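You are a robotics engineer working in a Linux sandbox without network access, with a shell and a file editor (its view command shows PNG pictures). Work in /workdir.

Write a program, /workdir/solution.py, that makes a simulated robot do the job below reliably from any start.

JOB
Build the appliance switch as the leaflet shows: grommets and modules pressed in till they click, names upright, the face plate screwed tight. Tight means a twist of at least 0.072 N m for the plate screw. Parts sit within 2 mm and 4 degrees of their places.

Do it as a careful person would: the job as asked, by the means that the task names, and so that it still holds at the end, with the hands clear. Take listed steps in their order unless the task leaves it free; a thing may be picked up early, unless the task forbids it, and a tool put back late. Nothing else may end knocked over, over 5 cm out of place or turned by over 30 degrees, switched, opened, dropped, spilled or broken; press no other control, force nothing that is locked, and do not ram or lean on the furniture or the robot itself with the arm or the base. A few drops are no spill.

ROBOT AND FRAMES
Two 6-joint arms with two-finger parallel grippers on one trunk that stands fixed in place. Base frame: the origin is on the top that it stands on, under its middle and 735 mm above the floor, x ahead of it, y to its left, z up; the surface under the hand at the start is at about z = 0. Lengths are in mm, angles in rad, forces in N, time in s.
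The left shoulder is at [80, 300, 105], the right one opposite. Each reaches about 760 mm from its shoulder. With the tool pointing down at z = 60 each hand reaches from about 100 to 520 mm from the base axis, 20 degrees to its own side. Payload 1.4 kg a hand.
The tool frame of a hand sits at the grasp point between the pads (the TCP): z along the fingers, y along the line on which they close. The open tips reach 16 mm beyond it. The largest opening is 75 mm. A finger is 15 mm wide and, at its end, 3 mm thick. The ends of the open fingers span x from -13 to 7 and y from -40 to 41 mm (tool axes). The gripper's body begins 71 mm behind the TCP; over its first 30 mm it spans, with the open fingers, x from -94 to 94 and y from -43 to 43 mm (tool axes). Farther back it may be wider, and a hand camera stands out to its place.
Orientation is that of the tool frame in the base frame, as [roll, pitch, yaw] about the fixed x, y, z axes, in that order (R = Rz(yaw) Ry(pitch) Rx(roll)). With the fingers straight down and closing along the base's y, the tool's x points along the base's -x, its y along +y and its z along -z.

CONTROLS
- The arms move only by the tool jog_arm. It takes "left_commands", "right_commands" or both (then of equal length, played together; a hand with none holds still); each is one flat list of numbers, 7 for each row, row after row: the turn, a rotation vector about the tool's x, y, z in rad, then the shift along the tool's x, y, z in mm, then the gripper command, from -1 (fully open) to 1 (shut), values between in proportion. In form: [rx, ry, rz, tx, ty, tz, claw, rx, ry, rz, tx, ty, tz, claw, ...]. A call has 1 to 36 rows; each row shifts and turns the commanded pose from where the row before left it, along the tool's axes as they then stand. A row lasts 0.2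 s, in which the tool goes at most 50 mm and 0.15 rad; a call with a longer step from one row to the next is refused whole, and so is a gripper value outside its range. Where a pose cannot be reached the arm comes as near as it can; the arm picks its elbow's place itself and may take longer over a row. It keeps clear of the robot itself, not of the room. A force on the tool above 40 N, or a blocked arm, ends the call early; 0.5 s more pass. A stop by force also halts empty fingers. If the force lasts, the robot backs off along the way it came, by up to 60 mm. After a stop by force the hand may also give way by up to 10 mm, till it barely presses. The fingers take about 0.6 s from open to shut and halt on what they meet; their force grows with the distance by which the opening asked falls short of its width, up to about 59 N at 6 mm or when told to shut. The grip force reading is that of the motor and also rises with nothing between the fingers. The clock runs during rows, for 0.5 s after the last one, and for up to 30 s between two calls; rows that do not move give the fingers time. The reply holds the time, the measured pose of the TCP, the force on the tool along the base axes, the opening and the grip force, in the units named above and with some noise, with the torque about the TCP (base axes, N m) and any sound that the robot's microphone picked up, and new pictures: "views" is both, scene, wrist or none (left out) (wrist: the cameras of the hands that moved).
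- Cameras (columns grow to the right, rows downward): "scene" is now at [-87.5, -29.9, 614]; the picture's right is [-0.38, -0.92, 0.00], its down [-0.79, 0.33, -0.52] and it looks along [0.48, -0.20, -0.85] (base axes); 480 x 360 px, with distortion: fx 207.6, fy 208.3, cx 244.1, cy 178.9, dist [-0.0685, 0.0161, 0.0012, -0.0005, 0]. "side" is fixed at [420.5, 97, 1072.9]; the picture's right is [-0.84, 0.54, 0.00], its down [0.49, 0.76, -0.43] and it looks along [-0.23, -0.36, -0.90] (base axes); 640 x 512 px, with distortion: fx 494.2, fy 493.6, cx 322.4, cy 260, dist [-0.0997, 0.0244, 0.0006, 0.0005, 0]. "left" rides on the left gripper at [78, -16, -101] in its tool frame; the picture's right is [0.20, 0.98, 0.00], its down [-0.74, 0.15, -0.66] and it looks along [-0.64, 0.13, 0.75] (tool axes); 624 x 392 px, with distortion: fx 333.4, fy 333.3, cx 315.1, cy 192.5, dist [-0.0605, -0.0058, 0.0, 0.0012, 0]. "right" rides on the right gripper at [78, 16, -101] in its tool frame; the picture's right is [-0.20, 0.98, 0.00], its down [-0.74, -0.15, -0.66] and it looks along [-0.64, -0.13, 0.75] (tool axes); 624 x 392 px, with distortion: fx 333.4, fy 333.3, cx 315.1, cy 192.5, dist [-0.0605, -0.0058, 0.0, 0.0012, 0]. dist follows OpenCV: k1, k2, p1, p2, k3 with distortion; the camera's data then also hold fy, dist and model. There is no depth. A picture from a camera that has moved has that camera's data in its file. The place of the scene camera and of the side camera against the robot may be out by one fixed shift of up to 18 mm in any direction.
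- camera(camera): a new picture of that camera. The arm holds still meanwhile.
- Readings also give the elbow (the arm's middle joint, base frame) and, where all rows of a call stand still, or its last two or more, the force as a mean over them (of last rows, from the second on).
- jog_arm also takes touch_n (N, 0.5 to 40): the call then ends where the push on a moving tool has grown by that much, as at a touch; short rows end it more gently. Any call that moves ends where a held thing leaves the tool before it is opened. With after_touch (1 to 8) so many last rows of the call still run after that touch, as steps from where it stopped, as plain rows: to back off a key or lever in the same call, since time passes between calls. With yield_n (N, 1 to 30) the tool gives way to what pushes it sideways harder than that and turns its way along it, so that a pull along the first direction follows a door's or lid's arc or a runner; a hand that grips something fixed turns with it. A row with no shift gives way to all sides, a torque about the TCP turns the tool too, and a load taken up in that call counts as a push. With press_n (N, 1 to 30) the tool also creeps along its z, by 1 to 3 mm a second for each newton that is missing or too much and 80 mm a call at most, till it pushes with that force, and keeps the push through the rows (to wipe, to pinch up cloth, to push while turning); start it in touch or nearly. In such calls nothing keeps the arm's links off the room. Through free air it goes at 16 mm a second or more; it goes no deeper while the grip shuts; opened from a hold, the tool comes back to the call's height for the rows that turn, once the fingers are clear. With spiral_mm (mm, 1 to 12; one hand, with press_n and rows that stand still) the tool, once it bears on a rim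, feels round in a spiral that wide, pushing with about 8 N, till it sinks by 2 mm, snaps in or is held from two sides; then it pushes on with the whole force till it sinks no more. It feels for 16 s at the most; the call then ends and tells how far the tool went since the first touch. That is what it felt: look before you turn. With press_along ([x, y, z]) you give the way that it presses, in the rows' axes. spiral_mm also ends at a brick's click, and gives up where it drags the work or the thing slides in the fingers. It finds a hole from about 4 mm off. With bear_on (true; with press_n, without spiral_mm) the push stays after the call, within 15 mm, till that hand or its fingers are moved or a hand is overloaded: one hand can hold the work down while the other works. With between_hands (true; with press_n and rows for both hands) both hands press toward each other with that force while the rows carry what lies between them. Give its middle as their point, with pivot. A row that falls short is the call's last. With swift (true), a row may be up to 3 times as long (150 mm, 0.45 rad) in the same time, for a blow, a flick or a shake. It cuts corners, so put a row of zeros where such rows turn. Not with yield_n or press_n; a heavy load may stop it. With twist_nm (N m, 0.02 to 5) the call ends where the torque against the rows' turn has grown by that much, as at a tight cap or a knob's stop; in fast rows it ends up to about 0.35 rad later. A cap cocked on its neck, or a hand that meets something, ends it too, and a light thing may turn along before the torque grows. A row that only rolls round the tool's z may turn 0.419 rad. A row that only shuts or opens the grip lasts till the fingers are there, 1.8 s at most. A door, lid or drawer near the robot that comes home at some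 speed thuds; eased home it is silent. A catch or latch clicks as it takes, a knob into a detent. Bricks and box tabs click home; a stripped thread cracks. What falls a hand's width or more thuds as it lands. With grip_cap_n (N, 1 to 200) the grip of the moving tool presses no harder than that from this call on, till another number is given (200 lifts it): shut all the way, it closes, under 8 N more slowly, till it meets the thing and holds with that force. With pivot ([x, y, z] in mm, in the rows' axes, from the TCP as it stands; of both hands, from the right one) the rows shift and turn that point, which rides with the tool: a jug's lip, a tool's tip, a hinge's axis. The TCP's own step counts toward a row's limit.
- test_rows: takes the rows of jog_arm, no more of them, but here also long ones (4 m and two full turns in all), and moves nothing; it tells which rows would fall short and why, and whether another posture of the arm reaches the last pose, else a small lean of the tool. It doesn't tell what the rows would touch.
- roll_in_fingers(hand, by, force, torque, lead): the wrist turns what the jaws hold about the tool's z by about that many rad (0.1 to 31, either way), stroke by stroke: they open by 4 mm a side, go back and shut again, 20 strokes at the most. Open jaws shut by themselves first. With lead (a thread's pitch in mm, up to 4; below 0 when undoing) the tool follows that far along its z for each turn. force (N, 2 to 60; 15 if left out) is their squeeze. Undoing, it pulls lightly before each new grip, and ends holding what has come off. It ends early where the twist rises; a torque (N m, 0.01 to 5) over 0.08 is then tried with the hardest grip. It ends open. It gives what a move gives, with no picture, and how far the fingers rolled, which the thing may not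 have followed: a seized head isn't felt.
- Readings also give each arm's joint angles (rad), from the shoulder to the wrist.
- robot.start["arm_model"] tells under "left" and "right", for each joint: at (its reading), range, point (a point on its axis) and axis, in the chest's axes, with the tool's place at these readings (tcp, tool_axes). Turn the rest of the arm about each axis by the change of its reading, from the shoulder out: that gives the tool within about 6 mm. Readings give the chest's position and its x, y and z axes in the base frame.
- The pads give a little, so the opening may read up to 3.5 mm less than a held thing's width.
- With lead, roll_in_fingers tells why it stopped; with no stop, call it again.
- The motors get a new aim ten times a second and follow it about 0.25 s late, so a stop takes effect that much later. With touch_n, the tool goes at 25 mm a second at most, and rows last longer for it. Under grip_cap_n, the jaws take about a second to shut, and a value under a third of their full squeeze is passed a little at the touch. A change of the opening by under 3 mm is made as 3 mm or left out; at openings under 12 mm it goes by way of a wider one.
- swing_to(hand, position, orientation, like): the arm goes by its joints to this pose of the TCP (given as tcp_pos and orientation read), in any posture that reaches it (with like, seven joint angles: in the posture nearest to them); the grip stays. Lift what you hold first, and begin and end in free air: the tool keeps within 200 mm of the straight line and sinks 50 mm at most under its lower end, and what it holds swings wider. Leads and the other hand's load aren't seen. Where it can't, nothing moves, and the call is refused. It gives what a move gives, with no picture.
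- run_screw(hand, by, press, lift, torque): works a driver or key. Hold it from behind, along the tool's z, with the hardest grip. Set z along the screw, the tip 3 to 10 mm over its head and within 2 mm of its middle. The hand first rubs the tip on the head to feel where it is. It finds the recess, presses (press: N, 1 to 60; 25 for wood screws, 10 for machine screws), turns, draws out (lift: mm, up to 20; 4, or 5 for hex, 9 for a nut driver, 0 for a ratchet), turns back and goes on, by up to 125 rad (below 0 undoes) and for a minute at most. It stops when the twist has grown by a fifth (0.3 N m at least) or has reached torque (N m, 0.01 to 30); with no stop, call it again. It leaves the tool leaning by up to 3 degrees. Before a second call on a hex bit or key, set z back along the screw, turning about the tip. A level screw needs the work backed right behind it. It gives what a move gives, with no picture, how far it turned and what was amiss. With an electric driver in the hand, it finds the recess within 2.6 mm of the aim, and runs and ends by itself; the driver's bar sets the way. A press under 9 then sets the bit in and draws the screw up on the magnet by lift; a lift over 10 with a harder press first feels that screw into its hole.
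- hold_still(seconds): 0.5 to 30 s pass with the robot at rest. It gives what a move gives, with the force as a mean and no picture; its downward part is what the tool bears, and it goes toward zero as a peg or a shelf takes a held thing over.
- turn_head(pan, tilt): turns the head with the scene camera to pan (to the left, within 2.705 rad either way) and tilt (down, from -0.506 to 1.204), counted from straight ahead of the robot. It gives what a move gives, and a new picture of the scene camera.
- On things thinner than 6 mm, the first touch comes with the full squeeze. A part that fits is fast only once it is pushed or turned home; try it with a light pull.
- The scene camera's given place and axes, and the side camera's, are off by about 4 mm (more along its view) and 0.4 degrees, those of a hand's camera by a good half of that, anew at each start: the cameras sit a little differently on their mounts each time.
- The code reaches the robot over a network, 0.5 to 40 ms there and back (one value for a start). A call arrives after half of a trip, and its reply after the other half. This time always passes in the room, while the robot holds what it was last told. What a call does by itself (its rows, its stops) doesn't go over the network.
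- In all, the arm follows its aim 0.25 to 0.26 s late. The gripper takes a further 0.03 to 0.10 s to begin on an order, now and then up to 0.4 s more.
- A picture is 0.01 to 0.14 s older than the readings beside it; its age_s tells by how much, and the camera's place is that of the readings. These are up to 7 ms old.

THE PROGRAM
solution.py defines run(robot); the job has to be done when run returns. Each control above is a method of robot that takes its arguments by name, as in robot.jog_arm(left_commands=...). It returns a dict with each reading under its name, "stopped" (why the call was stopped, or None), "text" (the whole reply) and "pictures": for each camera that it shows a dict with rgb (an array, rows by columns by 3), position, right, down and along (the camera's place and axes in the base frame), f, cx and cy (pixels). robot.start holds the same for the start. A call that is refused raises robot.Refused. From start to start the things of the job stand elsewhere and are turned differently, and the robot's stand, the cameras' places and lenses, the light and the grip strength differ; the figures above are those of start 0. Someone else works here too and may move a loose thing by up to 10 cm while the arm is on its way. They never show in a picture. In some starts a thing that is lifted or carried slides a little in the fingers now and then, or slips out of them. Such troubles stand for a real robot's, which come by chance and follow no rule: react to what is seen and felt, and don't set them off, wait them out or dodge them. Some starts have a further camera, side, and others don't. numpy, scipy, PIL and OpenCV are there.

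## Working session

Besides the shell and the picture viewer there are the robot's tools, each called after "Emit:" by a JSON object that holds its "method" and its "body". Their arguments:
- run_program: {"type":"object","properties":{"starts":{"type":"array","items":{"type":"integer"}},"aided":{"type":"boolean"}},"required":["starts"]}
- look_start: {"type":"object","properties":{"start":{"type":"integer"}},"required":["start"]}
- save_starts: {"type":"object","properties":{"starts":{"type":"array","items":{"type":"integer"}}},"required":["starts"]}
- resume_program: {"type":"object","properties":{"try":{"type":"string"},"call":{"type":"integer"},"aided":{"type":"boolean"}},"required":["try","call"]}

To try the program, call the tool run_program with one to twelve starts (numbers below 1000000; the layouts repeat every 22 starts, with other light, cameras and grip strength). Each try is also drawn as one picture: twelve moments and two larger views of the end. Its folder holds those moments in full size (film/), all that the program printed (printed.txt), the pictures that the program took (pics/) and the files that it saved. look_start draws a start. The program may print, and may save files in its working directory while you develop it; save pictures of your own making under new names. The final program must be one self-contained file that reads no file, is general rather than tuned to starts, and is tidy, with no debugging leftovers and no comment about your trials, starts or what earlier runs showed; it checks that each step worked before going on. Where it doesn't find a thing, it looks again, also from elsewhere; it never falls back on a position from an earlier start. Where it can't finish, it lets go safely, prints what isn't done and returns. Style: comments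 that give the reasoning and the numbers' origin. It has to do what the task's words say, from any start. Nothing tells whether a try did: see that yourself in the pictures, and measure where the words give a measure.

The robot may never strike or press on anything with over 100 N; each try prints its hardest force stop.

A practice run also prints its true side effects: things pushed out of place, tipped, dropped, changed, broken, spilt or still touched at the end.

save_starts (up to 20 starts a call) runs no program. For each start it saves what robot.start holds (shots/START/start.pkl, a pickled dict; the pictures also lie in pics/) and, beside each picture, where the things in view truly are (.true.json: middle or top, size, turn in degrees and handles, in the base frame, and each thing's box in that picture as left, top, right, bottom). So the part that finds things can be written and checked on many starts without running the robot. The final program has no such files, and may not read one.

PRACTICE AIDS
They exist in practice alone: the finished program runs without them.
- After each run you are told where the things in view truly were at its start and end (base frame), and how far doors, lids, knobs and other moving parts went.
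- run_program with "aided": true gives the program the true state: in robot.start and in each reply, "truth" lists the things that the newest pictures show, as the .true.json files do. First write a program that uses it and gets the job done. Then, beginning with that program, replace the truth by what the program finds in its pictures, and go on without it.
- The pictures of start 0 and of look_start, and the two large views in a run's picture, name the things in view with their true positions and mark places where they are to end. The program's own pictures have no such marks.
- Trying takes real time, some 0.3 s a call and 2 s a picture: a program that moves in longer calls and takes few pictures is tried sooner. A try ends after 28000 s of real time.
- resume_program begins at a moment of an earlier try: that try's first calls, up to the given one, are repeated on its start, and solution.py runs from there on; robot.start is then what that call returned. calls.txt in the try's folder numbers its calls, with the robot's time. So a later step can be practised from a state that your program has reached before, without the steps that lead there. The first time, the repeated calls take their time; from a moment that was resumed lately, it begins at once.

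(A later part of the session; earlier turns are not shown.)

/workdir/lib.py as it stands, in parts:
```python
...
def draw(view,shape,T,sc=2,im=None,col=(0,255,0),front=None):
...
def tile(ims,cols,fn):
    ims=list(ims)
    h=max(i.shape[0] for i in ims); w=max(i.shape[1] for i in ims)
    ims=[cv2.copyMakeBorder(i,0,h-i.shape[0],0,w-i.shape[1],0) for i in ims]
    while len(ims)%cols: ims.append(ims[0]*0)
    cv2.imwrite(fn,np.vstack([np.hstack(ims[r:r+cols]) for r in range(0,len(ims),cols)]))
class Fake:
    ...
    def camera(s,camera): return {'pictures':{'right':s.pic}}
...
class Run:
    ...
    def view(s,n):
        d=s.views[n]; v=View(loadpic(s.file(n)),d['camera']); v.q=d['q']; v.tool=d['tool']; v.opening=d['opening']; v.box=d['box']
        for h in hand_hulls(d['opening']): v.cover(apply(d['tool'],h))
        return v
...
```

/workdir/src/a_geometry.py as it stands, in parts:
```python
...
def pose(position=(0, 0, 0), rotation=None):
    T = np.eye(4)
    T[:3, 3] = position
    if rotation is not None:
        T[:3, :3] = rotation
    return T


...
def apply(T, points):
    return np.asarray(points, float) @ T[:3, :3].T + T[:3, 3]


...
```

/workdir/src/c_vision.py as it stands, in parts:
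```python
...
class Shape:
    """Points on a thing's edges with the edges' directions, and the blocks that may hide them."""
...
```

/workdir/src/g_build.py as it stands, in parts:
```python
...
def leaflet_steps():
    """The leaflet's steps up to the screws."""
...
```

```bash
cd /workdir; cat ex11.py; cat runs/025_start0/printed.txt | head -60; cat runs/024_start13/notes.txt | cut -c1-190 | sed -n 1,75p
```

```text
def run(robot):
    import pickle
    arm=Arm(robot,'right'); arm.anchor()
    arm.travel(hand_at(260,-340,110,-0.3))
    out=[]; first=True
    for op in (52,):
      arm.grip(op)
      for bearing in (-0.3,-1.1):
        for z in (37,60,110):
            for yaw in np.radians([-110,-90,-70,-45,-20,0,30,60,90]):
                for lean,cant in ((0,0),(0,0.16),(0,-0.16),(-0.2,0),(0.2,0)):
                    if z!=37 and (lean or cant): continue
                    if bearing<-1 and (cant or lean): continue
                    rs=list(np.arange(200,50,-5))
                    P=[arm.chain.forward(arm.aim)[0]]+[hand_at(*(arm.axis+r*heading(bearing)),z,bearing+yaw,lean)@pose(rotation=turn([cant,0,0])) for r in rs]
                    rows=[to_step(inverse(a)@b) for a,b in zip(P,P[1:])]
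                    nums=[float(v) for s in rows for v in (*s[3:],*s[:3],arm.claw)]
                    try: rep=robot.test_rows(right_commands=nums)
                    except robot.Refused as e: rep={'text':'REF '+str(e)}
                    if first: print(rep); first=False
                    out.append((bearing,z,yaw,lean,cant,rs,{k:v for k,v in rep.items() if k!='pictures'}))
    pickle.dump((out,robot.start['arm_model']),open('probe.pkl','wb'))
{'stopped': None, 'text': "right hand would fall short: row 16, 17, 18, 19, 20, 21, 22, 23, 24, 25, 26, 27, 28, 29, 30 (row 16: the arm would meet the robot's body; short by 5.0 mm and 0.0 rad; no clear posture reaches the last pose from here)", 'right hand would fall short': "row 16, 17, 18, 19, 20, 21, 22, 23, 24, 25, 26, 27, 28, 29, 30 (row 16: the arm would meet the robot's body; short by 5.0 mm and 0.0 rad; no clear posture reaches the last pose from here)", 'pictures': {}}
[19 v7 37s]   calibrate off [ 0.   -1.14  5.66 -3.72 -4.57 80.34] box [ 354.7 -290.5    0.     0.     0.     3.7] mount [-0.6 -1.5 -4.  -1.1 -1.6  4.8] 8
[40 v17 79s]   survey 
      grommet [ 340. -464.   -1.] -0 m0.95  
      grommet [ 437. -508.   -1.] -0 m0.95  
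      module [ 140. -519.    3.] 26 m0.98 [0.84 0.42 0.17] 
      module [ 192. -596.    3.] -8 m1.00 [0.23 0.36 0.64] 
      module [ 253. -479.    1.] -24 m1.00 [0.41 0.3  0.53] 
      module [ 334. -518.    1.] 8 m0.98 [0.71 0.2  0.17] 
      module [ 181. -371.    0.] 3 m0.98 [0.92 0.77 0.22] 
      screw block [ 495. -484.   -1.] 15 m1.00  
      module [ 277. -532.    2.] 1 m0.98 [0.29 0.53 0.34] 
      module [ 291. -583.    2.] 16 m1.00 [0.21 0.2  0.21] 
      module [ 316. -638.    3.] 12 m0.98 [0.57 0.58 0.6 ] 
      yoke [160. -85.  21.] 3 m0.99  
      yoke [238. -82.  21.] 3 m0.99  
      face plate [365. -76.  20.] 3 m0.94 
[40 v17 79s] == left grommet call 40
[41 v17 81s]   plan_grasp [ 340. -464.   -1.] yaw -30 z [ 0.  -0.1 -1. ] open 40 room 4.2
[43 v18 88s]   confirm grommet 0.91/1.0 [-1.  -1.1 -0.1 -4.5  1.5  0. ] 
[43 v18 88s]   plan_grasp [ 339. -465.   -0.] yaw 0 z [ 0. -0. -1.] open 40 room 8.5
[45 v19 93s]   confirm grommet 0.91/1.0 [-0.3  0.4  0.4 -4.3  1.7  0. ] 
[47 v20 94s]   confirm grommet 0.88/1.0 [ 0.2  0.4 -0.4 -7.5 -0.3  0. ] 
[48 v20 96s]   shut_on 24.80 52.30 held [-0.9 -0.  24.9]
[50 v21 97s]   see_held 0.86 0.62 0.39 [ 0.3 -0.1  0.2 -7.3  4.3  0.1] 24.80
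[50 v21 97s]   pick done
[52 v22 104s]   see_held 0.93 0.53 0.54 [ 0.1  0.1  0.2 -1.8 -8.5  0.2] 24.80
[52 v22 104s]   see_box 0.95/0.7 [-0.   1.  -0.3  3.3 -1.2  1.9]
[54 v23 107s]   see_held 0.93 0.51 0.52 [ 0.   0.3  0.4  1.9 -2.4 -0. ] 24.80
[54 v23 107s]   see_box 0.89/0.7 [-0.3 -0.1  0.1  4.1 -0.8 -2.3]
[57 v24 112s]   see_held 0.86 0.48 0.51 [  0.1   0.1   0.2  -3.4 -13.   -0. ] 24.80
[57 v24 112s]   see_box 0.93/0.7 [-0.1 -0.2  0.2  4.4 -1.1 -2.5]
[57 v24 112s]   line_up [  1.6   0.2   6.4  -8.1 -22.1  -3.2]
[60 v24 119s]   !! enter it stands on the rim
[64 v25 124s]   see_held 0.91 0.56 0.58 [ 0.1  0.3  0.3  3.  -7.4 -0. ] 24.80
[64 v25 124s]   see_box 0.96/0.7 [ 0.1  0.3 -0.4  2.2 -1.   0.6]
[67 v26 130s]   see_held 0.88 0.55 0.48 [  0.1   0.4   0.5   5.4 -11.3   0.3] 24.80
[67 v26 130s]   see_box 0.93/0.7 [ 0.  -0.   0.4  3.9 -1.4 -0.7]
[71 v27 138s]   see_held 0.90 0.49 0.46 [  0.1   0.3   0.4   5.2 -12.1   0.3] 24.80
[71 v27 138s]   see_box 0.90/0.7 [-0.  -0.4  0.   4.4 -1.6 -1.6]
[71 v27 138s]   line_up [  2.1   0.4   7.2   2.2 -23.7  -1.4]
[74 v27 145s]   !! enter it stands on the rim
[78 v28 150s]   see_held 0.91 0.55 0.52 [ 0.   0.1  0.2  4.1 -4.4  0. ] 24.80
[78 v28 150s]   see_box 0.93/0.7 [ 0.2  1.  -0.2  2.8 -2.1  1. ]
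[87 v29 172s]   see_held 0.90 0.60 0.53 [  0.2   0.4   0.5   4.4 -17.3  -0. ] 24.80
[87 v29 172s]   see_box 0.91/0.7 [-0.   0.2  0.2  4.  -2.2 -0.1]
[89 v30 175s]   see_held 0.91 0.59 0.48 [  0.1   0.4   0.5   6.4 -10.7   0.3] 24.80
[89 v30 175s]   see_box 0.90/0.7 [ 0.   0.4  0.2  2.6 -2.7  0. ]
[89 v30 175s]   line_up [  1.9   0.1   7.8  -3.3 -24.6  -0.5]
[92 v30 182s]   !! enter it stands on the rim
[96 v31 188s]   see_held 0.90 0.56 0.52 [ 0.1  0.2  0.2  4.7 -7.2 -0. ] 24.80
[96 v31 188s]   see_box 0.97/0.7 [-0.1  0.8 -0.2  2.4 -1.1  1. ]
[103 v32 204s]   see_held 0.90 0.49 0.41 [  0.2   0.1   0.2   3.5 -15.9   0.4] 24.80
[103 v32 204s]   see_box 0.92/0.7 [-0.   0.8  0.2  4.8 -1.4  1.5]
[103 v32 204s]   line_up [  1.9  -0.2   6.7  -6.4 -23.8   0.5]
[106 v32 211s]   enter [ -1.5  -1.8  -3.  -14.7   9.2   0.5]
[111 v32 217s]   press [-0.5 -2.  -1.3 -9.9 -1.1 -3.7] snap F 17.80
[114 v32 220s]   insert done
[115 v33 220s]   see_box 0.96/0.7 [-0.4  0.7  0.5  3.1 -1.5  1.1]
[115 v33 220s]   inspect 0.89/0.9 [-0.3 -1.  -1.9 -1.5  1.1  0.1]
[115 v33 220s] == right grommet call 115
[116 v33 221s]   plan_grasp [ 436. -510.   -1.] yaw -30 z [ 0. -0. -1.] open 40 room 7.9
[118 v34 227s]   confirm grommet 0.87/1.0 [-1.7  2.2  0.6 -1.8  1.7 -0. ] 
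[118 v34 227s]   plan_grasp [ 434. -508.   -1.] yaw -30 z [ 0. -0. -1.] open 40 room 8.5
[120 v35 228s]   confirm grommet 0.84/1.0 [-0.3 -0.4  0.6 -2.8  3.6  0. ] 
[124 v36 232s]   confirm grommet 0.92/1.0 [-0.4 -0.9  1.1 -6.1  1.4  0. ] 
[125 v36 233s]   shut_on 25.20 51.70 held [-0.6 -0.  24. ]
[127 v37 235s]   see_held 0.92 0.53 0.52 [ -0.3  -0.1   0.1 -15.4   4.7   0.4] 25.20
[127 v37 235s]   pick done
[130 v38 244s]   see_held 0.97 0.46 0.62 [-0.2 -0.   0.1  2.7 13.4  0.6] 24.80
[130 v38 244s]   see_box 0.83/0.7 [-0.3 -1.6 -0.3 -1.5 -2.  -2.2]
[137 v39 261s]   see_held 0.88 0.50 0.52 [-0.2 -0.   0.1 -1.5  8.8  0.1] 24.80
[137 v39 261s]   see_box 0.89/0.6 [-0.5 -1.3  0.2  2.4 -2.  -2.1]
[137 v39 261s]   line_up [  1.5  -0.1   4.6   0.  -18.8   5.2]
[140 v39 268s]   enter [-0.5  1.2 -4.4  7.4  6.   5.8]
[144 v39 273s]   press [ 0.2  1.  -1.   5.8 -3.8 -0.1] snap F 14.10
```

```bash
cd /workdir; cat > solution.py <<'E'
import numpy as np
def show(rep):
    t=rep.get('truth') or []; t=t['things'] if isinstance(t,dict) else t
    print({k:v for k,v in rep.items() if k in('time','right_tcp_pos','right_ft_force','stopped','heard') or not(k.startswith(('left','right_','chest','head','pictures','truth','text','arm_model')))})
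    print([(x['name'],x.get('centre'),x.get('tilt')) for x in t if 'grommet' in x['name'] or x['name'].startswith('back')])
def run(robot):
    show(robot.camera(camera='right'))
    show(robot.jog_arm(right_commands=[0,0,0,0,0,0,1]*5,press_n=14,spiral_mm=4,views='wrist'))
    show(robot.jog_arm(right_commands=[0,0,0,0,0,0,1]*5,views='wrist'))
E
grep -n "enter it stands\|line_up\|== " runs/024_start1[1-8]/notes.txt | awk -F'[][]' '{print $1,$2,$3,$4}' | grep -B1 "rim" | grep line_up | cut -c1-110 | head -30
```

```text
runs/024_start12/notes.txt:81: 148 v43 271s    line_up    1.    0.4   6.9  13.9 -21.5  -0.2
runs/024_start13/notes.txt:32: 57 v24 112s    line_up    1.6   0.2   6.4  -8.1 -22.1  -3.2
runs/024_start13/notes.txt:40: 71 v27 138s    line_up    2.1   0.4   7.2   2.2 -23.7  -1.4
runs/024_start13/notes.txt:48: 89 v30 175s    line_up    1.9   0.1   7.8  -3.3 -24.6  -0.5
runs/024_start13/notes.txt:272: 456 v116 745s    line_up  -0.   0.3 -1.3  0.2 -0.9  0.3
runs/024_start13/notes.txt:354: 639 v151 1070s    line_up    0.4  -1.1   3.2 -11.2  -9.5  -1.6
runs/024_start17/notes.txt:52: 100 v32 173s    line_up    2.6   0.1   9.8   4.  -30.9  -1.3
runs/024_start17/notes.txt:60: 112 v35 193s    line_up    2.5  -0.1   8.5   2.5 -30.8  -2. 
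runs/024_start17/notes.txt:70: 143 v39 263s    line_up    2.5  -0.6  10.    1.3 -34.6   0.1
runs/024_start17/notes.txt:80: 167 v43 313s    line_up    2.3  -0.2   9.2  -2.9 -29.9  -5. 
runs/024_start17/notes.txt:90: 194 v47 372s    line_up    3.    0.1   9.1  -7.5 -35.1   1.4
runs/024_start17/notes.txt:96: 205 v49 392s    line_up    2.9  -0.3   9.3  -1.9 -30.4  -3.2
runs/024_start17/notes.txt:102: 214 v51 407s    line_up    2.4   0.1   9.3  -2.2 -30.    4.9
runs/024_start18/notes.txt:30: 55 v23 103s    line_up    2.1   0.2   7.6  -0.2 -25.5   0.2
```

Emit:
{"method": "resume_program", "body": {"try": "024_start13", "call": 57, "aided": true}}

```text
start 13: the program ran to its end; ended at 132 s after 3 calls; force stops 0; side effects: gs grommet1 is still touched; picture: runs/026_start13/film.png
truly, at the start (base frame, mm): grid yoke middle [162.0, -90.0, 22.0], turned -87.0 degrees; grid yoke middle [240.0, -86.0, 22.0], turned -87.0 degrees; face plate middle [366.0, -81.0, 22.0], turned -87.0 degrees; cable grommet middle [340.0, -466.0, 8.0], turned -124.0 degrees; cable grommet middle [435.0, -510.0, 8.0], turned -122.0 degrees; oven switch module middle [336.0, -518.0, 17.0], turned -82.0 degrees; hob switch module middle [142.0, -519.0, 17.0], turned -64.0 degrees; hood switch module middle [318.0, -637.0, 17.0], turned -78.0 degrees; boiling tap switch module middle [183.0, -373.0, 17.0], turned -88.0 degrees; fridge switch module middle [191.0, -595.0, 17.0], turned -99.0 degrees; freezer switch module middle [294.0, -583.0, 17.0], turned -75.0 degrees; dishwasher switch module middle [279.0, -532.0, 17.0], turned -89.0 degrees; wine cooler switch module middle [254.0, -480.0, 17.0], turned -114.0 degrees; leg socket middle [356.0, 243.0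, 28.0], turned -90.0 degrees; levelling foot middle [465.0, 243.0, 21.0], turned -90.0 degrees; socket block middle [310.0, 243.0, 9.0], turned -90.0 degrees
truly, at the end (base frame, mm): grid yoke middle [162.0, -90.0, 22.0], turned -87.0 degrees; grid yoke middle [240.0, -86.0, 22.0], turned -87.0 degrees; face plate middle [366.0, -81.0, 22.0], turned -87.0 degrees; cable grommet middle [373.0, -266.0, 30.0], turned 144.0 degrees; cable grommet middle [435.0, -510.0, 8.0], turned -122.0 degrees; oven switch module middle [336.0, -518.0, 17.0], turned -82.0 degrees; hob switch module middle [142.0, -519.0, 17.0], turned -64.0 degrees; hood switch module middle [318.0, -637.0, 17.0], turned -78.0 degrees; boiling tap switch module middle [183.0, -373.0, 17.0], turned -88.0 degrees; fridge switch module middle [191.0, -595.0, 17.0], turned -99.0 degrees; freezer switch module middle [294.0, -583.0, 17.0], turned -75.0 degrees; dishwasher switch module middle [279.0, -532.0, 17.0], turned -89.0 degrees; wine cooler switch module middle [254.0, -480.0, 17.0], turned -114.0 degrees; plate screw middle [490.0, -467.0, 21.0], turned -76.0 degrees; plate screw middle [500.0, -505.0, 21.0], turned -76.0 degrees; switch back box middle [355.0, -295.0, 31.0], turned -90.0 degrees
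{'stopped': None, 'taken': ''}
[('cable grommet', [369.0, -266.0, 38.0], 2), ('cable grommet', [435.0, -510.0, 8.0], 0)]
{'stopped': None, 'time': 130.5, 'right_tcp_pos': [367.5, -261.3, 44.6], 'right_ft_force': [1.8, -2.8, 11.4], "right joints allow a turn about the tool's z of": [0.524, -3.665], 'the right tool went since the first touch': [0.3, -0.4, -0.3]}
[('cable grommet', [373.0, -266.0, 30.0], 7), ('cable grommet', [435.0, -510.0, 8.0], 0)]
{'stopped': None, 'time': 132.0, 'right_tcp_pos': [367.4, -261.3, 44.6], 'right_ft_force': [1.6, -2.3, 10.9], "right joints allow a turn about the tool's z of": [0.524, -3.665]}
[('cable grommet', [373.0, -266.0, 30.0], 7), ('cable grommet', [435.0, -510.0, 8.0], 0)]
```

```bash
cd /workdir; sed -n '/== setting the left/,$p' runs/024_start13/notes.txt | cut -c1-170; cat t18.py | head -30
```

```text
[548 v137 889s] == setting the left screw call 548
[549 v137 890s]   plan_grasp [ 490. -465.   10.] yaw -15 z [ 0.   -0.3  -0.96] open 23 room 2.6
[552 v138 899s]   confirm screw block 0.96/1.0 [  1.5   1.1   0.7 -10.4  -1.9   2.2] 
[554 v139 900s]   confirm screw block 0.98/0.9 [ -0.    0.8   0.1 -14.5  -6.5   0.7] 
[567 v140 926s]   confirm screw block 0.98/0.8 [  0.9  -1.6   0.1 -11.4  -8.9  -2.2] 
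[568 v140 927s]   shut_on 8.00 52.30 held [ 3.9 -0.  30.2]
[570 v140 930s]   pick_screw done
[572 v141 936s]   see_hole 0.76/0.8 [ 0.8 -0.3 -0.2 10.4 -4.3 -6.8]
[574 v142 938s]   see_hole 0.83/0.8 [  0.6   0.    0.3   4.8  -0.6 -15.5]
[580 v143 952s]   see_hole 0.78/0.8 [  0.6  -0.1   0.4   4.2  -0.3 -15.7]
[580 v143 952s]   line_up [  0.4  -0.    5.3   9.7 -16.9   0.3]
[583 v143 959s]   enter [-1.7 -0.1 -3.6  8.3  9.9 -2.9]
[586 v143 962s]   press [-1.6  0.5 -0.8  4.1  8.9  0.8]  F 3.00
[589 v143 966s] == setting the right screw call 589
[590 v143 966s]   plan_grasp [ 500. -504.   11.] yaw -15 z [ 0.   -0.3  -0.96] open 23 room 2.6
[592 v144 972s]   !! confirm the screw block is not where it was seen
[595 v144 975s]   plan_grasp [ 508. -501.   12.] yaw -7 z [ 0.   -0.3  -0.96] open 23 room 2.6
[597 v145 980s]   confirm screw block 0.98/0.9 [-0.2 -0.1  0.1 -7.8 -2.2  2. ] 
[599 v146 982s]   confirm screw block 0.98/1.0 [-1.1 -2.1  0.4 -9.4 -6.  -7.8] 
[609 v147 1001s]   confirm screw block 0.96/0.9 [-0.   1.  -1.1 -9.6 -2.3  3.4] 
[610 v147 1002s]   shut_on 7.60 52.50 held [ 6.3  0.  31.7]
[612 v147 1005s]   pick_screw done
[614 v148 1009s]   see_hole 0.74/0.7 [ 0.1 -1.2  0.3 -5.4  2.2 -3.7]
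[623 v149 1031s]   see_hole 0.67/0.7 [ 1.3 -0.5 -0.9 -3.2 -5.4 -1.1]
[629 v150 1045s]   see_hole 0.68/0.7 [ 1.3 -0.3 -0.9 -4.9 -4.5 -1.8]
[632 v151 1051s]   see_hole 0.70/0.7 [ -0.6  -0.7   1.  -10.6   2.1 -12.3]
[639 v151 1070s]   line_up [  0.4  -1.1   3.2 -11.2  -9.5  -1.6]
[642 v151 1077s]   !! enter it stands on the rim
[646 v152 1081s]   see_hole 0.81/0.6 [ 0.3 -0.3  0.4 -1.2 -0.1 -0.5]
[655 v153 1103s]   see_hole 0.71/0.7 [ -0.6  -0.9   1.  -13.2   2.4 -17.5]
[660 v154 1114s]   see_hole 0.67/0.7 [ -0.3  -0.7   0.7 -10.    3.  -10. ]
[668 v155 1133s]   see_hole 0.69/0.7 [ -0.4  -0.8   0.6 -12.7  -3.  -18. ]
[674 v155 1150s]   line_up [ 0.5  0.2  3.5 -7.9 -8.4  1.3]
[675 v155 1151s]   enter [-0.3  0.7 -3.1 -4.4 14.3  2.5]
[678 v155 1154s]   press [-0.3  1.1 -0.6 -3.1  2.6  2.4]  F 2.40
[681 v155 1157s] == tightening the left screw call 681
[684 v156 1161s]   see_hole 0.64/0.7 [ 0.4 -0.3 -1.6 -4.3  4.8 -7.7]
[700 v156 1194s]   play stroke 7.60 51.60 lag 18 [ 354.4 -229.6   84.6]
[706 v156 1214s]   play stroke 8.00 52.30 lag 18 [ 355.1 -230.6   85.7]
[715 v156 1243s]   play stroke 7.60 51.70 lag 11 [ 355.1 -231.    85.8]
[724 v156 1266s]   play stroke 7.60 52.30 lag 18 [ 355.4 -231.4   85.9]
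[733 v156 1290s]   play stroke 7.60 51.60 lag 17 [ 355.4 -231.4   85.2]
[738 v156 1313s]   play stroke 7.60 51.60 lag 13 [ 355.3 -231.6   84.6]
[740 v156 1319s]   !! play stopped in row 24 (right hand): the force on the tool passed its limit at 40 N (the readings are from after the stop); the commanded pose is no
[745 v157 1324s]   see_hole 0.74/0.7 [-1.3  0.1  0.3  7.3  5.5 -4.2]
[756 v157 1354s]   play stroke 7.60 52.10 lag 4 [ 354.8 -230.9   85.9]
[765 v157 1383s]   play stroke 7.60 51.90 lag 4 [ 355.1 -231.9   86.5]
[774 v157 1412s]   play stroke 7.20 51.60 lag 9 [ 355.4 -231.6   86. ]
[780 v157 1438s]   play stroke 8.00 52.30 lag 9 [ 355.1 -231.4   84.9]
[789 v157 1465s]   play stroke 7.20 51.80 lag 12 [ 355.1 -231.4   85.1]
[795 v157 1490s]   play stroke 7.60 51.60 lag 14 [ 355.2 -231.8   83.4]
[804 v157 1517s]   play stroke 7.20 52.30 lag 16 [ 355.  -231.1   84.6]
[813 v157 1546s]   play stroke 7.60 52.40 lag 12 [ 354.7 -231.4   84.2]
[822 v157 1575s]   play stroke 7.60 52.00 lag 11 [ 354.4 -230.3   84.2]
[829 v157 1595s]   !! play stopped in row 16 (right hand): the torque grew by the amount asked; the commanded pose is now the measured one
[837 v157 1608s]   !! play stopped in row 6 (right hand): the torque grew by the amount asked; the commanded pose is now the measured one
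[842 v157 1617s]   tighten done
[842 v157 1617s] == tightening the right screw call 842
[845 v158 1621s]   see_hole 0.73/0.6 [-1.  -0.1  0.6 -4.2  2.8 -2.6]
[859 v158 1654s]   play stroke 7.60 52.30 lag 9 [ 354.2 -351.6   87.5]
[864 v158 1678s]   play stroke 7.60 52.00 lag 13 [ 354.3 -353.6   85.9]
[870 v158 1702s]   play stroke 7.60 51.60 lag 8 [ 354.1 -353.4   84.8]
[875 v158 1722s]   play stroke 8.00 51.90 lag 13 [ 354.2 -353.6   85. ]
[884 v158 1751s]   play stroke 7.60 52.50 lag 16 [ 354.2 -353.    84.8]
[893 v158 1778s]   play stroke 8.00 51.70 lag 9 [ 354.1 -352.3   84.4]
[898 v158 1801s]   play stroke 7.60 52.30 lag 9 [ 354.3 -352.8   83.7]
[904 v158 1828s]   play stroke 7.60 51.30 lag 6 [ 353.9 -353.6   83.7]
[911 v158 1854s]   play stroke 7.60 52.40 lag 11 [ 353.9 -353.    83.8]
[919 v158 1883s]   play stroke 8.00 51.90 lag 18 [ 354.4 -353.1   82.9]
[928 v158 1911s]   play stroke 7.20 51.80 lag 6 [ 354.1 -352.3   84.4]
[937 v158 1940s]   play stroke 7.20 52.10 lag 9 [ 354.1 -352.5   84.3]
[943 v158 1966s]   play stroke 7.60 51.60 lag 8 [ 354.3 -352.6   82.9]
[952 v158 1993s]   !! play stopped in row 32 (right hand): the torque grew by the amount asked; the commanded pose is now the measured one
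[961 v158 2011s]   !! play stopped in row 8 (right hand): the held thing left the tool; the commanded pose is now the measured one
[969 v158 2028s]   !! play stopped in row 22 (right hand): the torque grew by the amount asked; the commanded pose is now the measured one
[974 v158 2042s]   tighten done
from t13 import *
def mk(d):
    s=Shape()
    for side in(-1,1):
        s.line((side*d['r'],0,0),(side*d['r'],0,13),6,.5)
    s.circle(0,0,0,d['r'],8,front_only=True)
    s.circle(0,0,16,d['R'],12,front_only=True)
    s.circle(0,0,d['h'],d['R2'],12); s.facing[-12:]=-(s.points[-12:]-[0,0,d['h']])
    return s
r=Run('runs/024_start13'); st=pickle.load(open(r.d+'/states.pkl','rb'))
obs=[]; d=dict(r=2.0,R=4.4,h=19,R2=4.2)
for ns,foot in(((141,142,143),(3.9,0,30.2)),((148,149,150,151,152,153,154,155),(6.3,0,31.7))):
  for n in ns:
    v=r.view(n); H=inverse(hand_at(0,0,0,-np.pi/2,.3)); H[:3,3]=foot; G=v.tool@H
    fits=[Fit(v,mk(d),G@pose((0,0,18))@from_step([0,y,0,a,b,0])@pose((0,0,-18)),[1.5,1.5,1,.08,.08,.001],(4,3,2)) for y in(-1.5,0,1.5) for a in(-.15,0,.15) for b in(-.2,-.1,0,.1,.2)]
    f=max(fits,key=lambda f:f.match); print(n,round(f.match,2),round(f.shown,2),s6(to_step(inverse(G)@f.pose)),sorted([round(x.match,2) for x in fits])[::-1][:12:3])
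    obs.append([v,f.pose,[1,1,.3,.05,.05,.001],None])
d,Ts=bundle(obs,mk,d,list(d))
sheet(obs,Ts,mk(d),'v/a.png',5,(250,380),6,12)
```

```bash
cd /workdir; cat > t21.py <<'E'
from t13 import *
r=Run('runs/024_start13'); steps=leaflet_steps()
mods=Shape(*[(s.kind.shape,s.seat) for s in steps if s.kind is MODULES])
built=Shape((BOX,np.eye(4)),*[(s.kind.shape,s.seat) for s in steps])
top=Shape((mods,np.eye(4)),(PLATE,pose((0,0,RIM))))
ims=[]
for n in (141,142,143,148,149,150,151,152,153,154,155,156,157,158):
    v=r.view(n); post=POSTS[0] if n<148 or n in(156,157) else POSTS[1]; P=v.box@pose((0,0,RIM)); sp=[1.5]*3+[.006]*3
    a=Fit(v,PLATE,P,sp); b=Fit(v,PLATE,P,sp,front=Shape((mods,v.box))); c=Fit(v,built,v.box,sp)
    d=Fit(v,PLATE,c.pose@pose((0,0,RIM)),[1,1,.2,.001,.001,.01],(3,2),front=Shape((mods,c.pose)))
    h0=apply(P,(0,post,THICK)); hs=[apply(a.pose,(0,post,THICK)),apply(b.pose,(0,post,THICK)),apply(c.pose,(0,post,RIM+THICK)),apply(d.pose,(0,post,THICK))]
    print(n,*[f'{f.match:.2f} {(h-h0).round(1)}' for f,h in zip((a,b,c,d),hs)],sep=' | ')
    if n in(141,149,153,156):
        im=draw(v,built,c.pose,2); ims.append(im[60:700,250:1100])
tile(ims,2,'v/a.png')
E
python3 t21.py
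```

```text
141 | 0.76 [ 1.2 -0.4  0.5] | 0.83 [ 1.2 -0.4  0.5] | 0.74 [0.3 1.  1.6] | 0.89 [0.8 1.2 1.2]
142 | 0.83 [ 1.6 -0.   0.6] | 0.91 [ 1.6 -0.   0.6] | 0.71 [ 0.6 -0.1  1.8] | 0.85 [1.1 0.1 1.3]
143 | 0.78 [ 1.5 -0.1  0.7] | 0.88 [ 1.5 -0.1  0.7] | 0.72 [ 0.5 -0.1  1.9] | 0.85 [1.  0.1 1.4]
148 | 0.74 [-0.1 -1.1  0.6] | 0.88 [ 0.2 -1.2  0.4] | 0.72 [ 0.1 -0.6  0.7] | 0.91 [ 0.2 -1.2  0.4]
149 | 0.67 [ 1.2 -0.5 -0.7] | 0.90 [-0.3 -1.4  0.7] | 0.73 [-0.4 -0.8  1. ] | 0.95 [-0.3 -1.4  0.7]
150 | 0.68 [ 1.2 -0.3 -0.7] | 0.89 [ 0.1 -1.2  0.3] | 0.73 [-0.3 -0.5  0.9] | 0.93 [-0.2 -1.1  0.6]
151 | 0.70 [-1.3 -0.6  1.7] | 0.90 [-0.1 -1.1  0.8] | 0.75 [-0.1 -0.5  1. ] | 0.92 [-0.  -1.1  0.7]
152 | 0.81 [ 0.3 -0.3  0.4] | 0.93 [ 0.3 -0.3  0.4] | 0.75 [0.2 0.3 0.7] | 0.94 [ 0.3 -0.3  0.4]
153 | 0.71 [-1.6 -0.8  1.8] | 0.85 [-0.3 -1.5  0.8] | 0.75 [-0.2 -0.9  1. ] | 0.92 [-0.2 -1.5  0.7]
154 | 0.67 [-0.9 -0.6  1.3] | 0.87 [ 0.1 -1.2  0.4] | 0.75 [-0.2 -0.5  1. ] | 0.92 [-0.2 -1.   0.7]
155 | 0.69 [-1.5 -0.7  1.4] | 0.87 [-0.4 -1.5  0.7] | 0.75 [-0.2 -0.9  0.9] | 0.94 [-0.1 -1.5  0.6]
156 | 0.64 [ 0.9 -0.2 -1.8] | 0.73 [ 1.  -0.2 -2. ] | 0.74 [-0.5  0.5  0.9] | 0.90 [-0.7  0.6  0.6]
157 | 0.74 [-1.   0.   0.8] | 0.72 [ 0.  -0.1 -0.2] | 0.64 [-0.2 -1.2  1.1] | 0.91 [-1.  -0.1  1.3]
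158 | 0.73 [-1.2 -0.   0.8] | 0.89 [-1.1 -0.   0.9] | 0.78 [-1.2 -0.7  0.9] | 0.91 [-1.2 -0.1  0.6]
```

View /workdir/v/a.png

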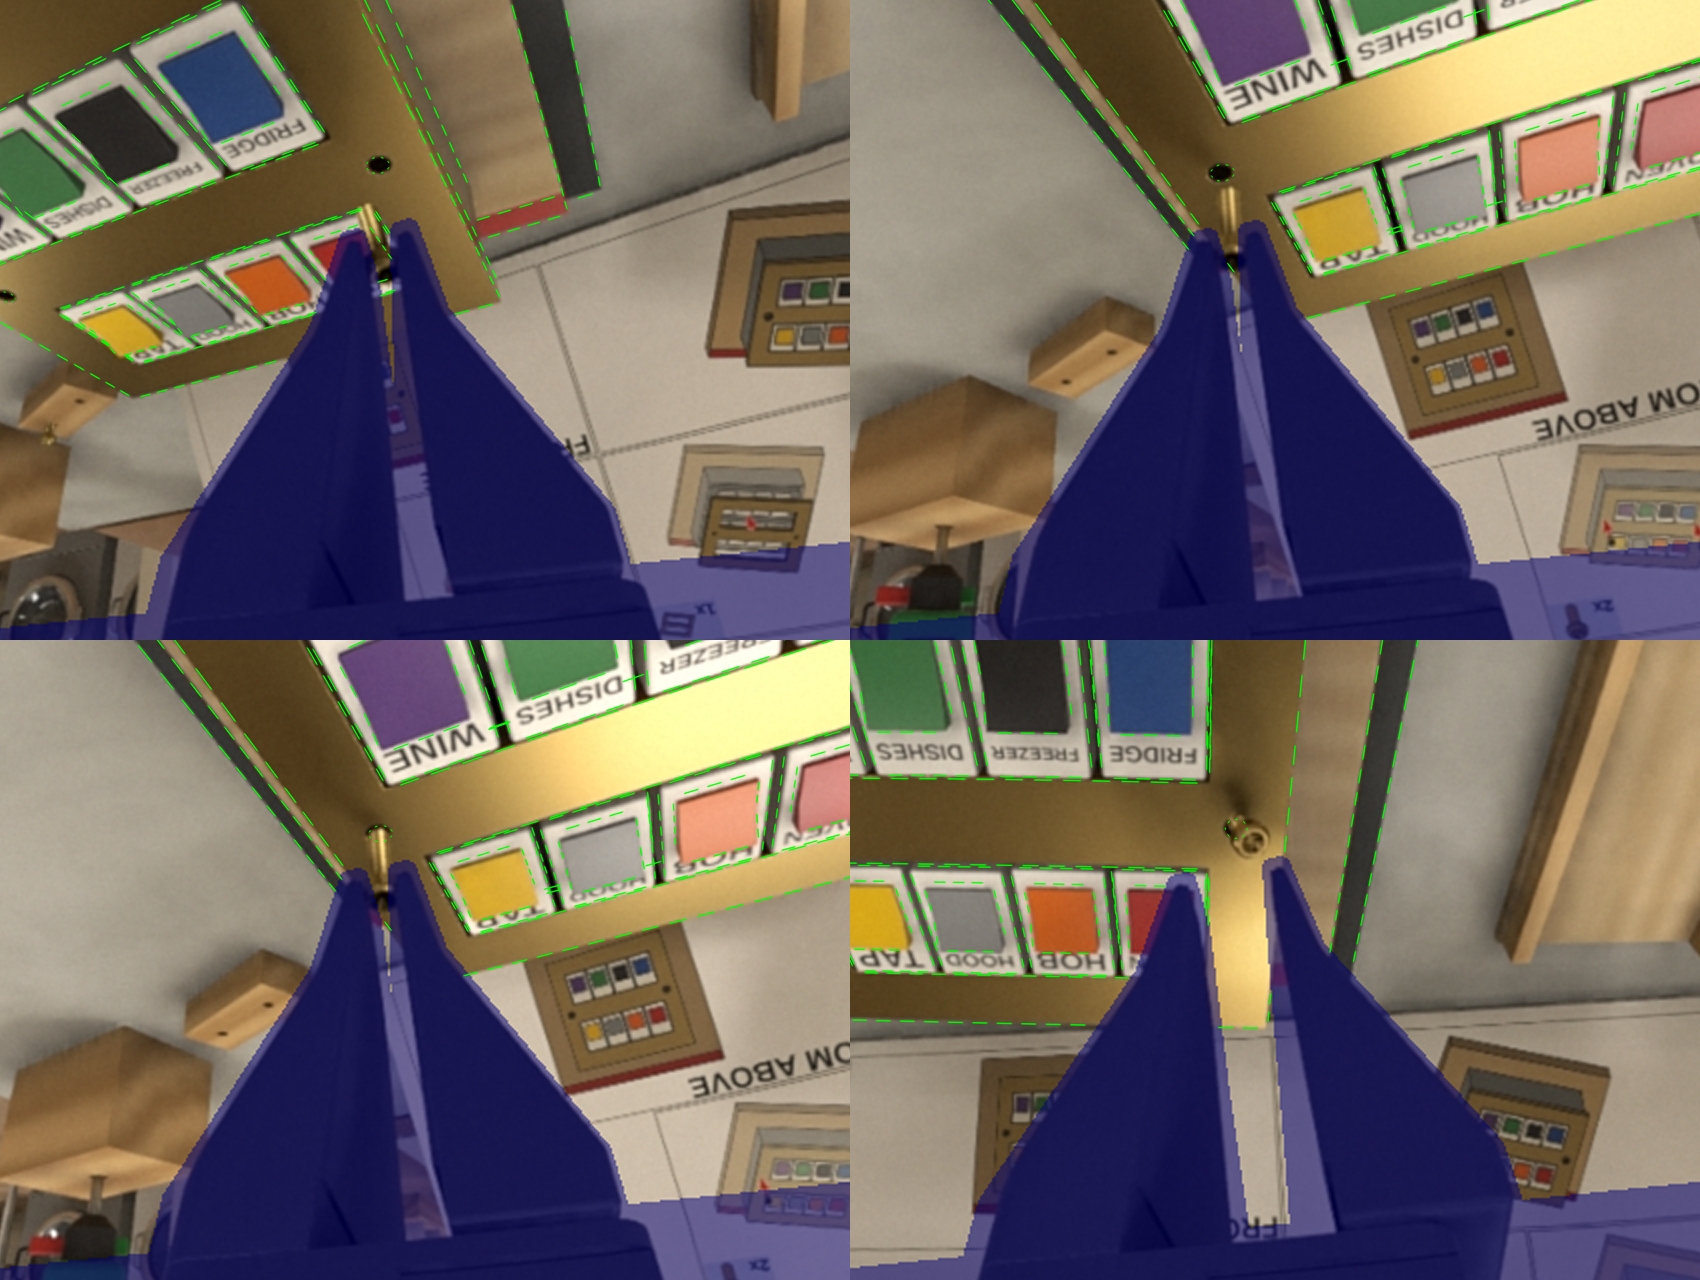

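```bash
cd /workdir; grep -l "left the tool" runs/0*/printed.txt runs/0*/notes.txt 2>/dev/null; ls -d runs/013*; for d in runs/013*; do grep -n -B6 -A3 "left the tool" $d/printed.txt | cut -c1-260 | head -30; done
```

```text
runs/013_start0/printed.txt
runs/022_start2/notes.txt
runs/024_start13/notes.txt
runs/013_start0
16-    ~~~~~~~~~^^^^^^
17-  File "solution.py", line 845, in send
18-    try: _send(s,aims,**k)
19-         ~~~~~^^^^^^^^^^^^
20-  File "solution.py", line 206, in send
21-    raise Failed(f"the arm was stopped: {self.reply['stopped'] or 'out of reach'}")
22:<run_path>.Failed: the arm was stopped: stopped in row 18 (right hand): the held thing left the tool; the commanded pose is now the measured one
23-
```

```bash
cd /workdir; cat runs/013_start0/printed.txt | cut -c1-200 | head -12; tail -4 runs/013_start0/calls.txt | cut -c1-200; python3 - <<'E'
import pickle
d=pickle.load(open('runs/013_start0/log.pkl','rb'))
for n,k,r in d['log'][-5:]: print(n,r.get('time'),r.get('right_tcp_pos'),r.get('right_opening'),r.get('right_grip_force'),r.get('heard'),r.get('stopped'))
E
ls runs/013_start0 runs/013_start0/film; grep -n -B3 "left the tool" runs/022_start2/notes.txt | cut -c1-160
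```

```text
Traceback (most recent call last):
  File "solution.py", line 856, in run
    try: _run(Rec(robot))
         ~~~~^^^^^^^^^^^^
  File "solution.py", line 818, in run
    held=pick(arm,eye,'yoke',T,np.pi/2); scene=place(arm,eye,'yoke',held,flat(x,0,LEDGE),59,scene,(5,))
                                               ~~~~~^^^^^^^^^^^^^^^^^^^^^^^^^^^^^^^^^^^^^^^^^^^^^^^^^^^
  File "solution.py", line 782, in place
    travel(arm,moved(entry(eye.box),z=14)@inverse(held),z=72+K['tips']+TIPS+10)
    ~~~~~~^^^^^^^^^^^^^^^^^^^^^^^^^^^^^^^^^^^^^^^^^^^^^^^^^^^^^^^^^^^^^^^^^^^^^
  File "solution.py", line 759, in travel
    arm.move(*up,*over,arm.leaned(G))
89 143.8 s jog_arm
90 145.1 s jog_arm
91 145.1 s camera
92 149.5 s jog_arm
jog_arm 142.3 [144.4, -55.0, 39.2] 61.8 0.1 None None
jog_arm 143.8 [144.8, -55.2, 39.2] 47.3 59.1 None None
jog_arm 145.1 [145.9, -54.0, 66.9] 47.1 58.6 None None
camera None None None None None None
jog_arm 149.5 [383.8, -293.7, 101.8] 0.0 42.8 None stopped in row 18 (right hand): the held thing left the tool; the commanded pose is now the measured one
runs/013_start0:
cal.pkl
calls.txt
film
film.png
log.pkl
notes.txt
pics
printed.txt
solution.py

runs/013_start0/film:
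00_0s.png
01_13s.png
02_25s.png
03_40s.png
04_51s.png
05_62s.png
06_81s.png
07_91s.png
08_105s.png
09_120s.png
10_133s.png
11_149s.png
3-[10 v-1 1113s] air twist 0.08 pace 40 went 2.20 -0.01/8 free
4-[17 v0 1138s] 13.6 twist 0.08 pace 20 went 2.19 0.06/7 free [-79.0] 
5-[24 v1 1155s] 57.5 twist 0.08 pace 20 went 0.67 -0.01/0  stopped in row 14 (right hand): the torque grew by the amount asked; the commanded pose is now the me
6:[31 v2 1165s] 57.7 twist 0.12 pace 20 went 0.28 0.03/0  stopped in row 9 (right hand): the held thing left the tool; the commanded pose is now the measured on
```

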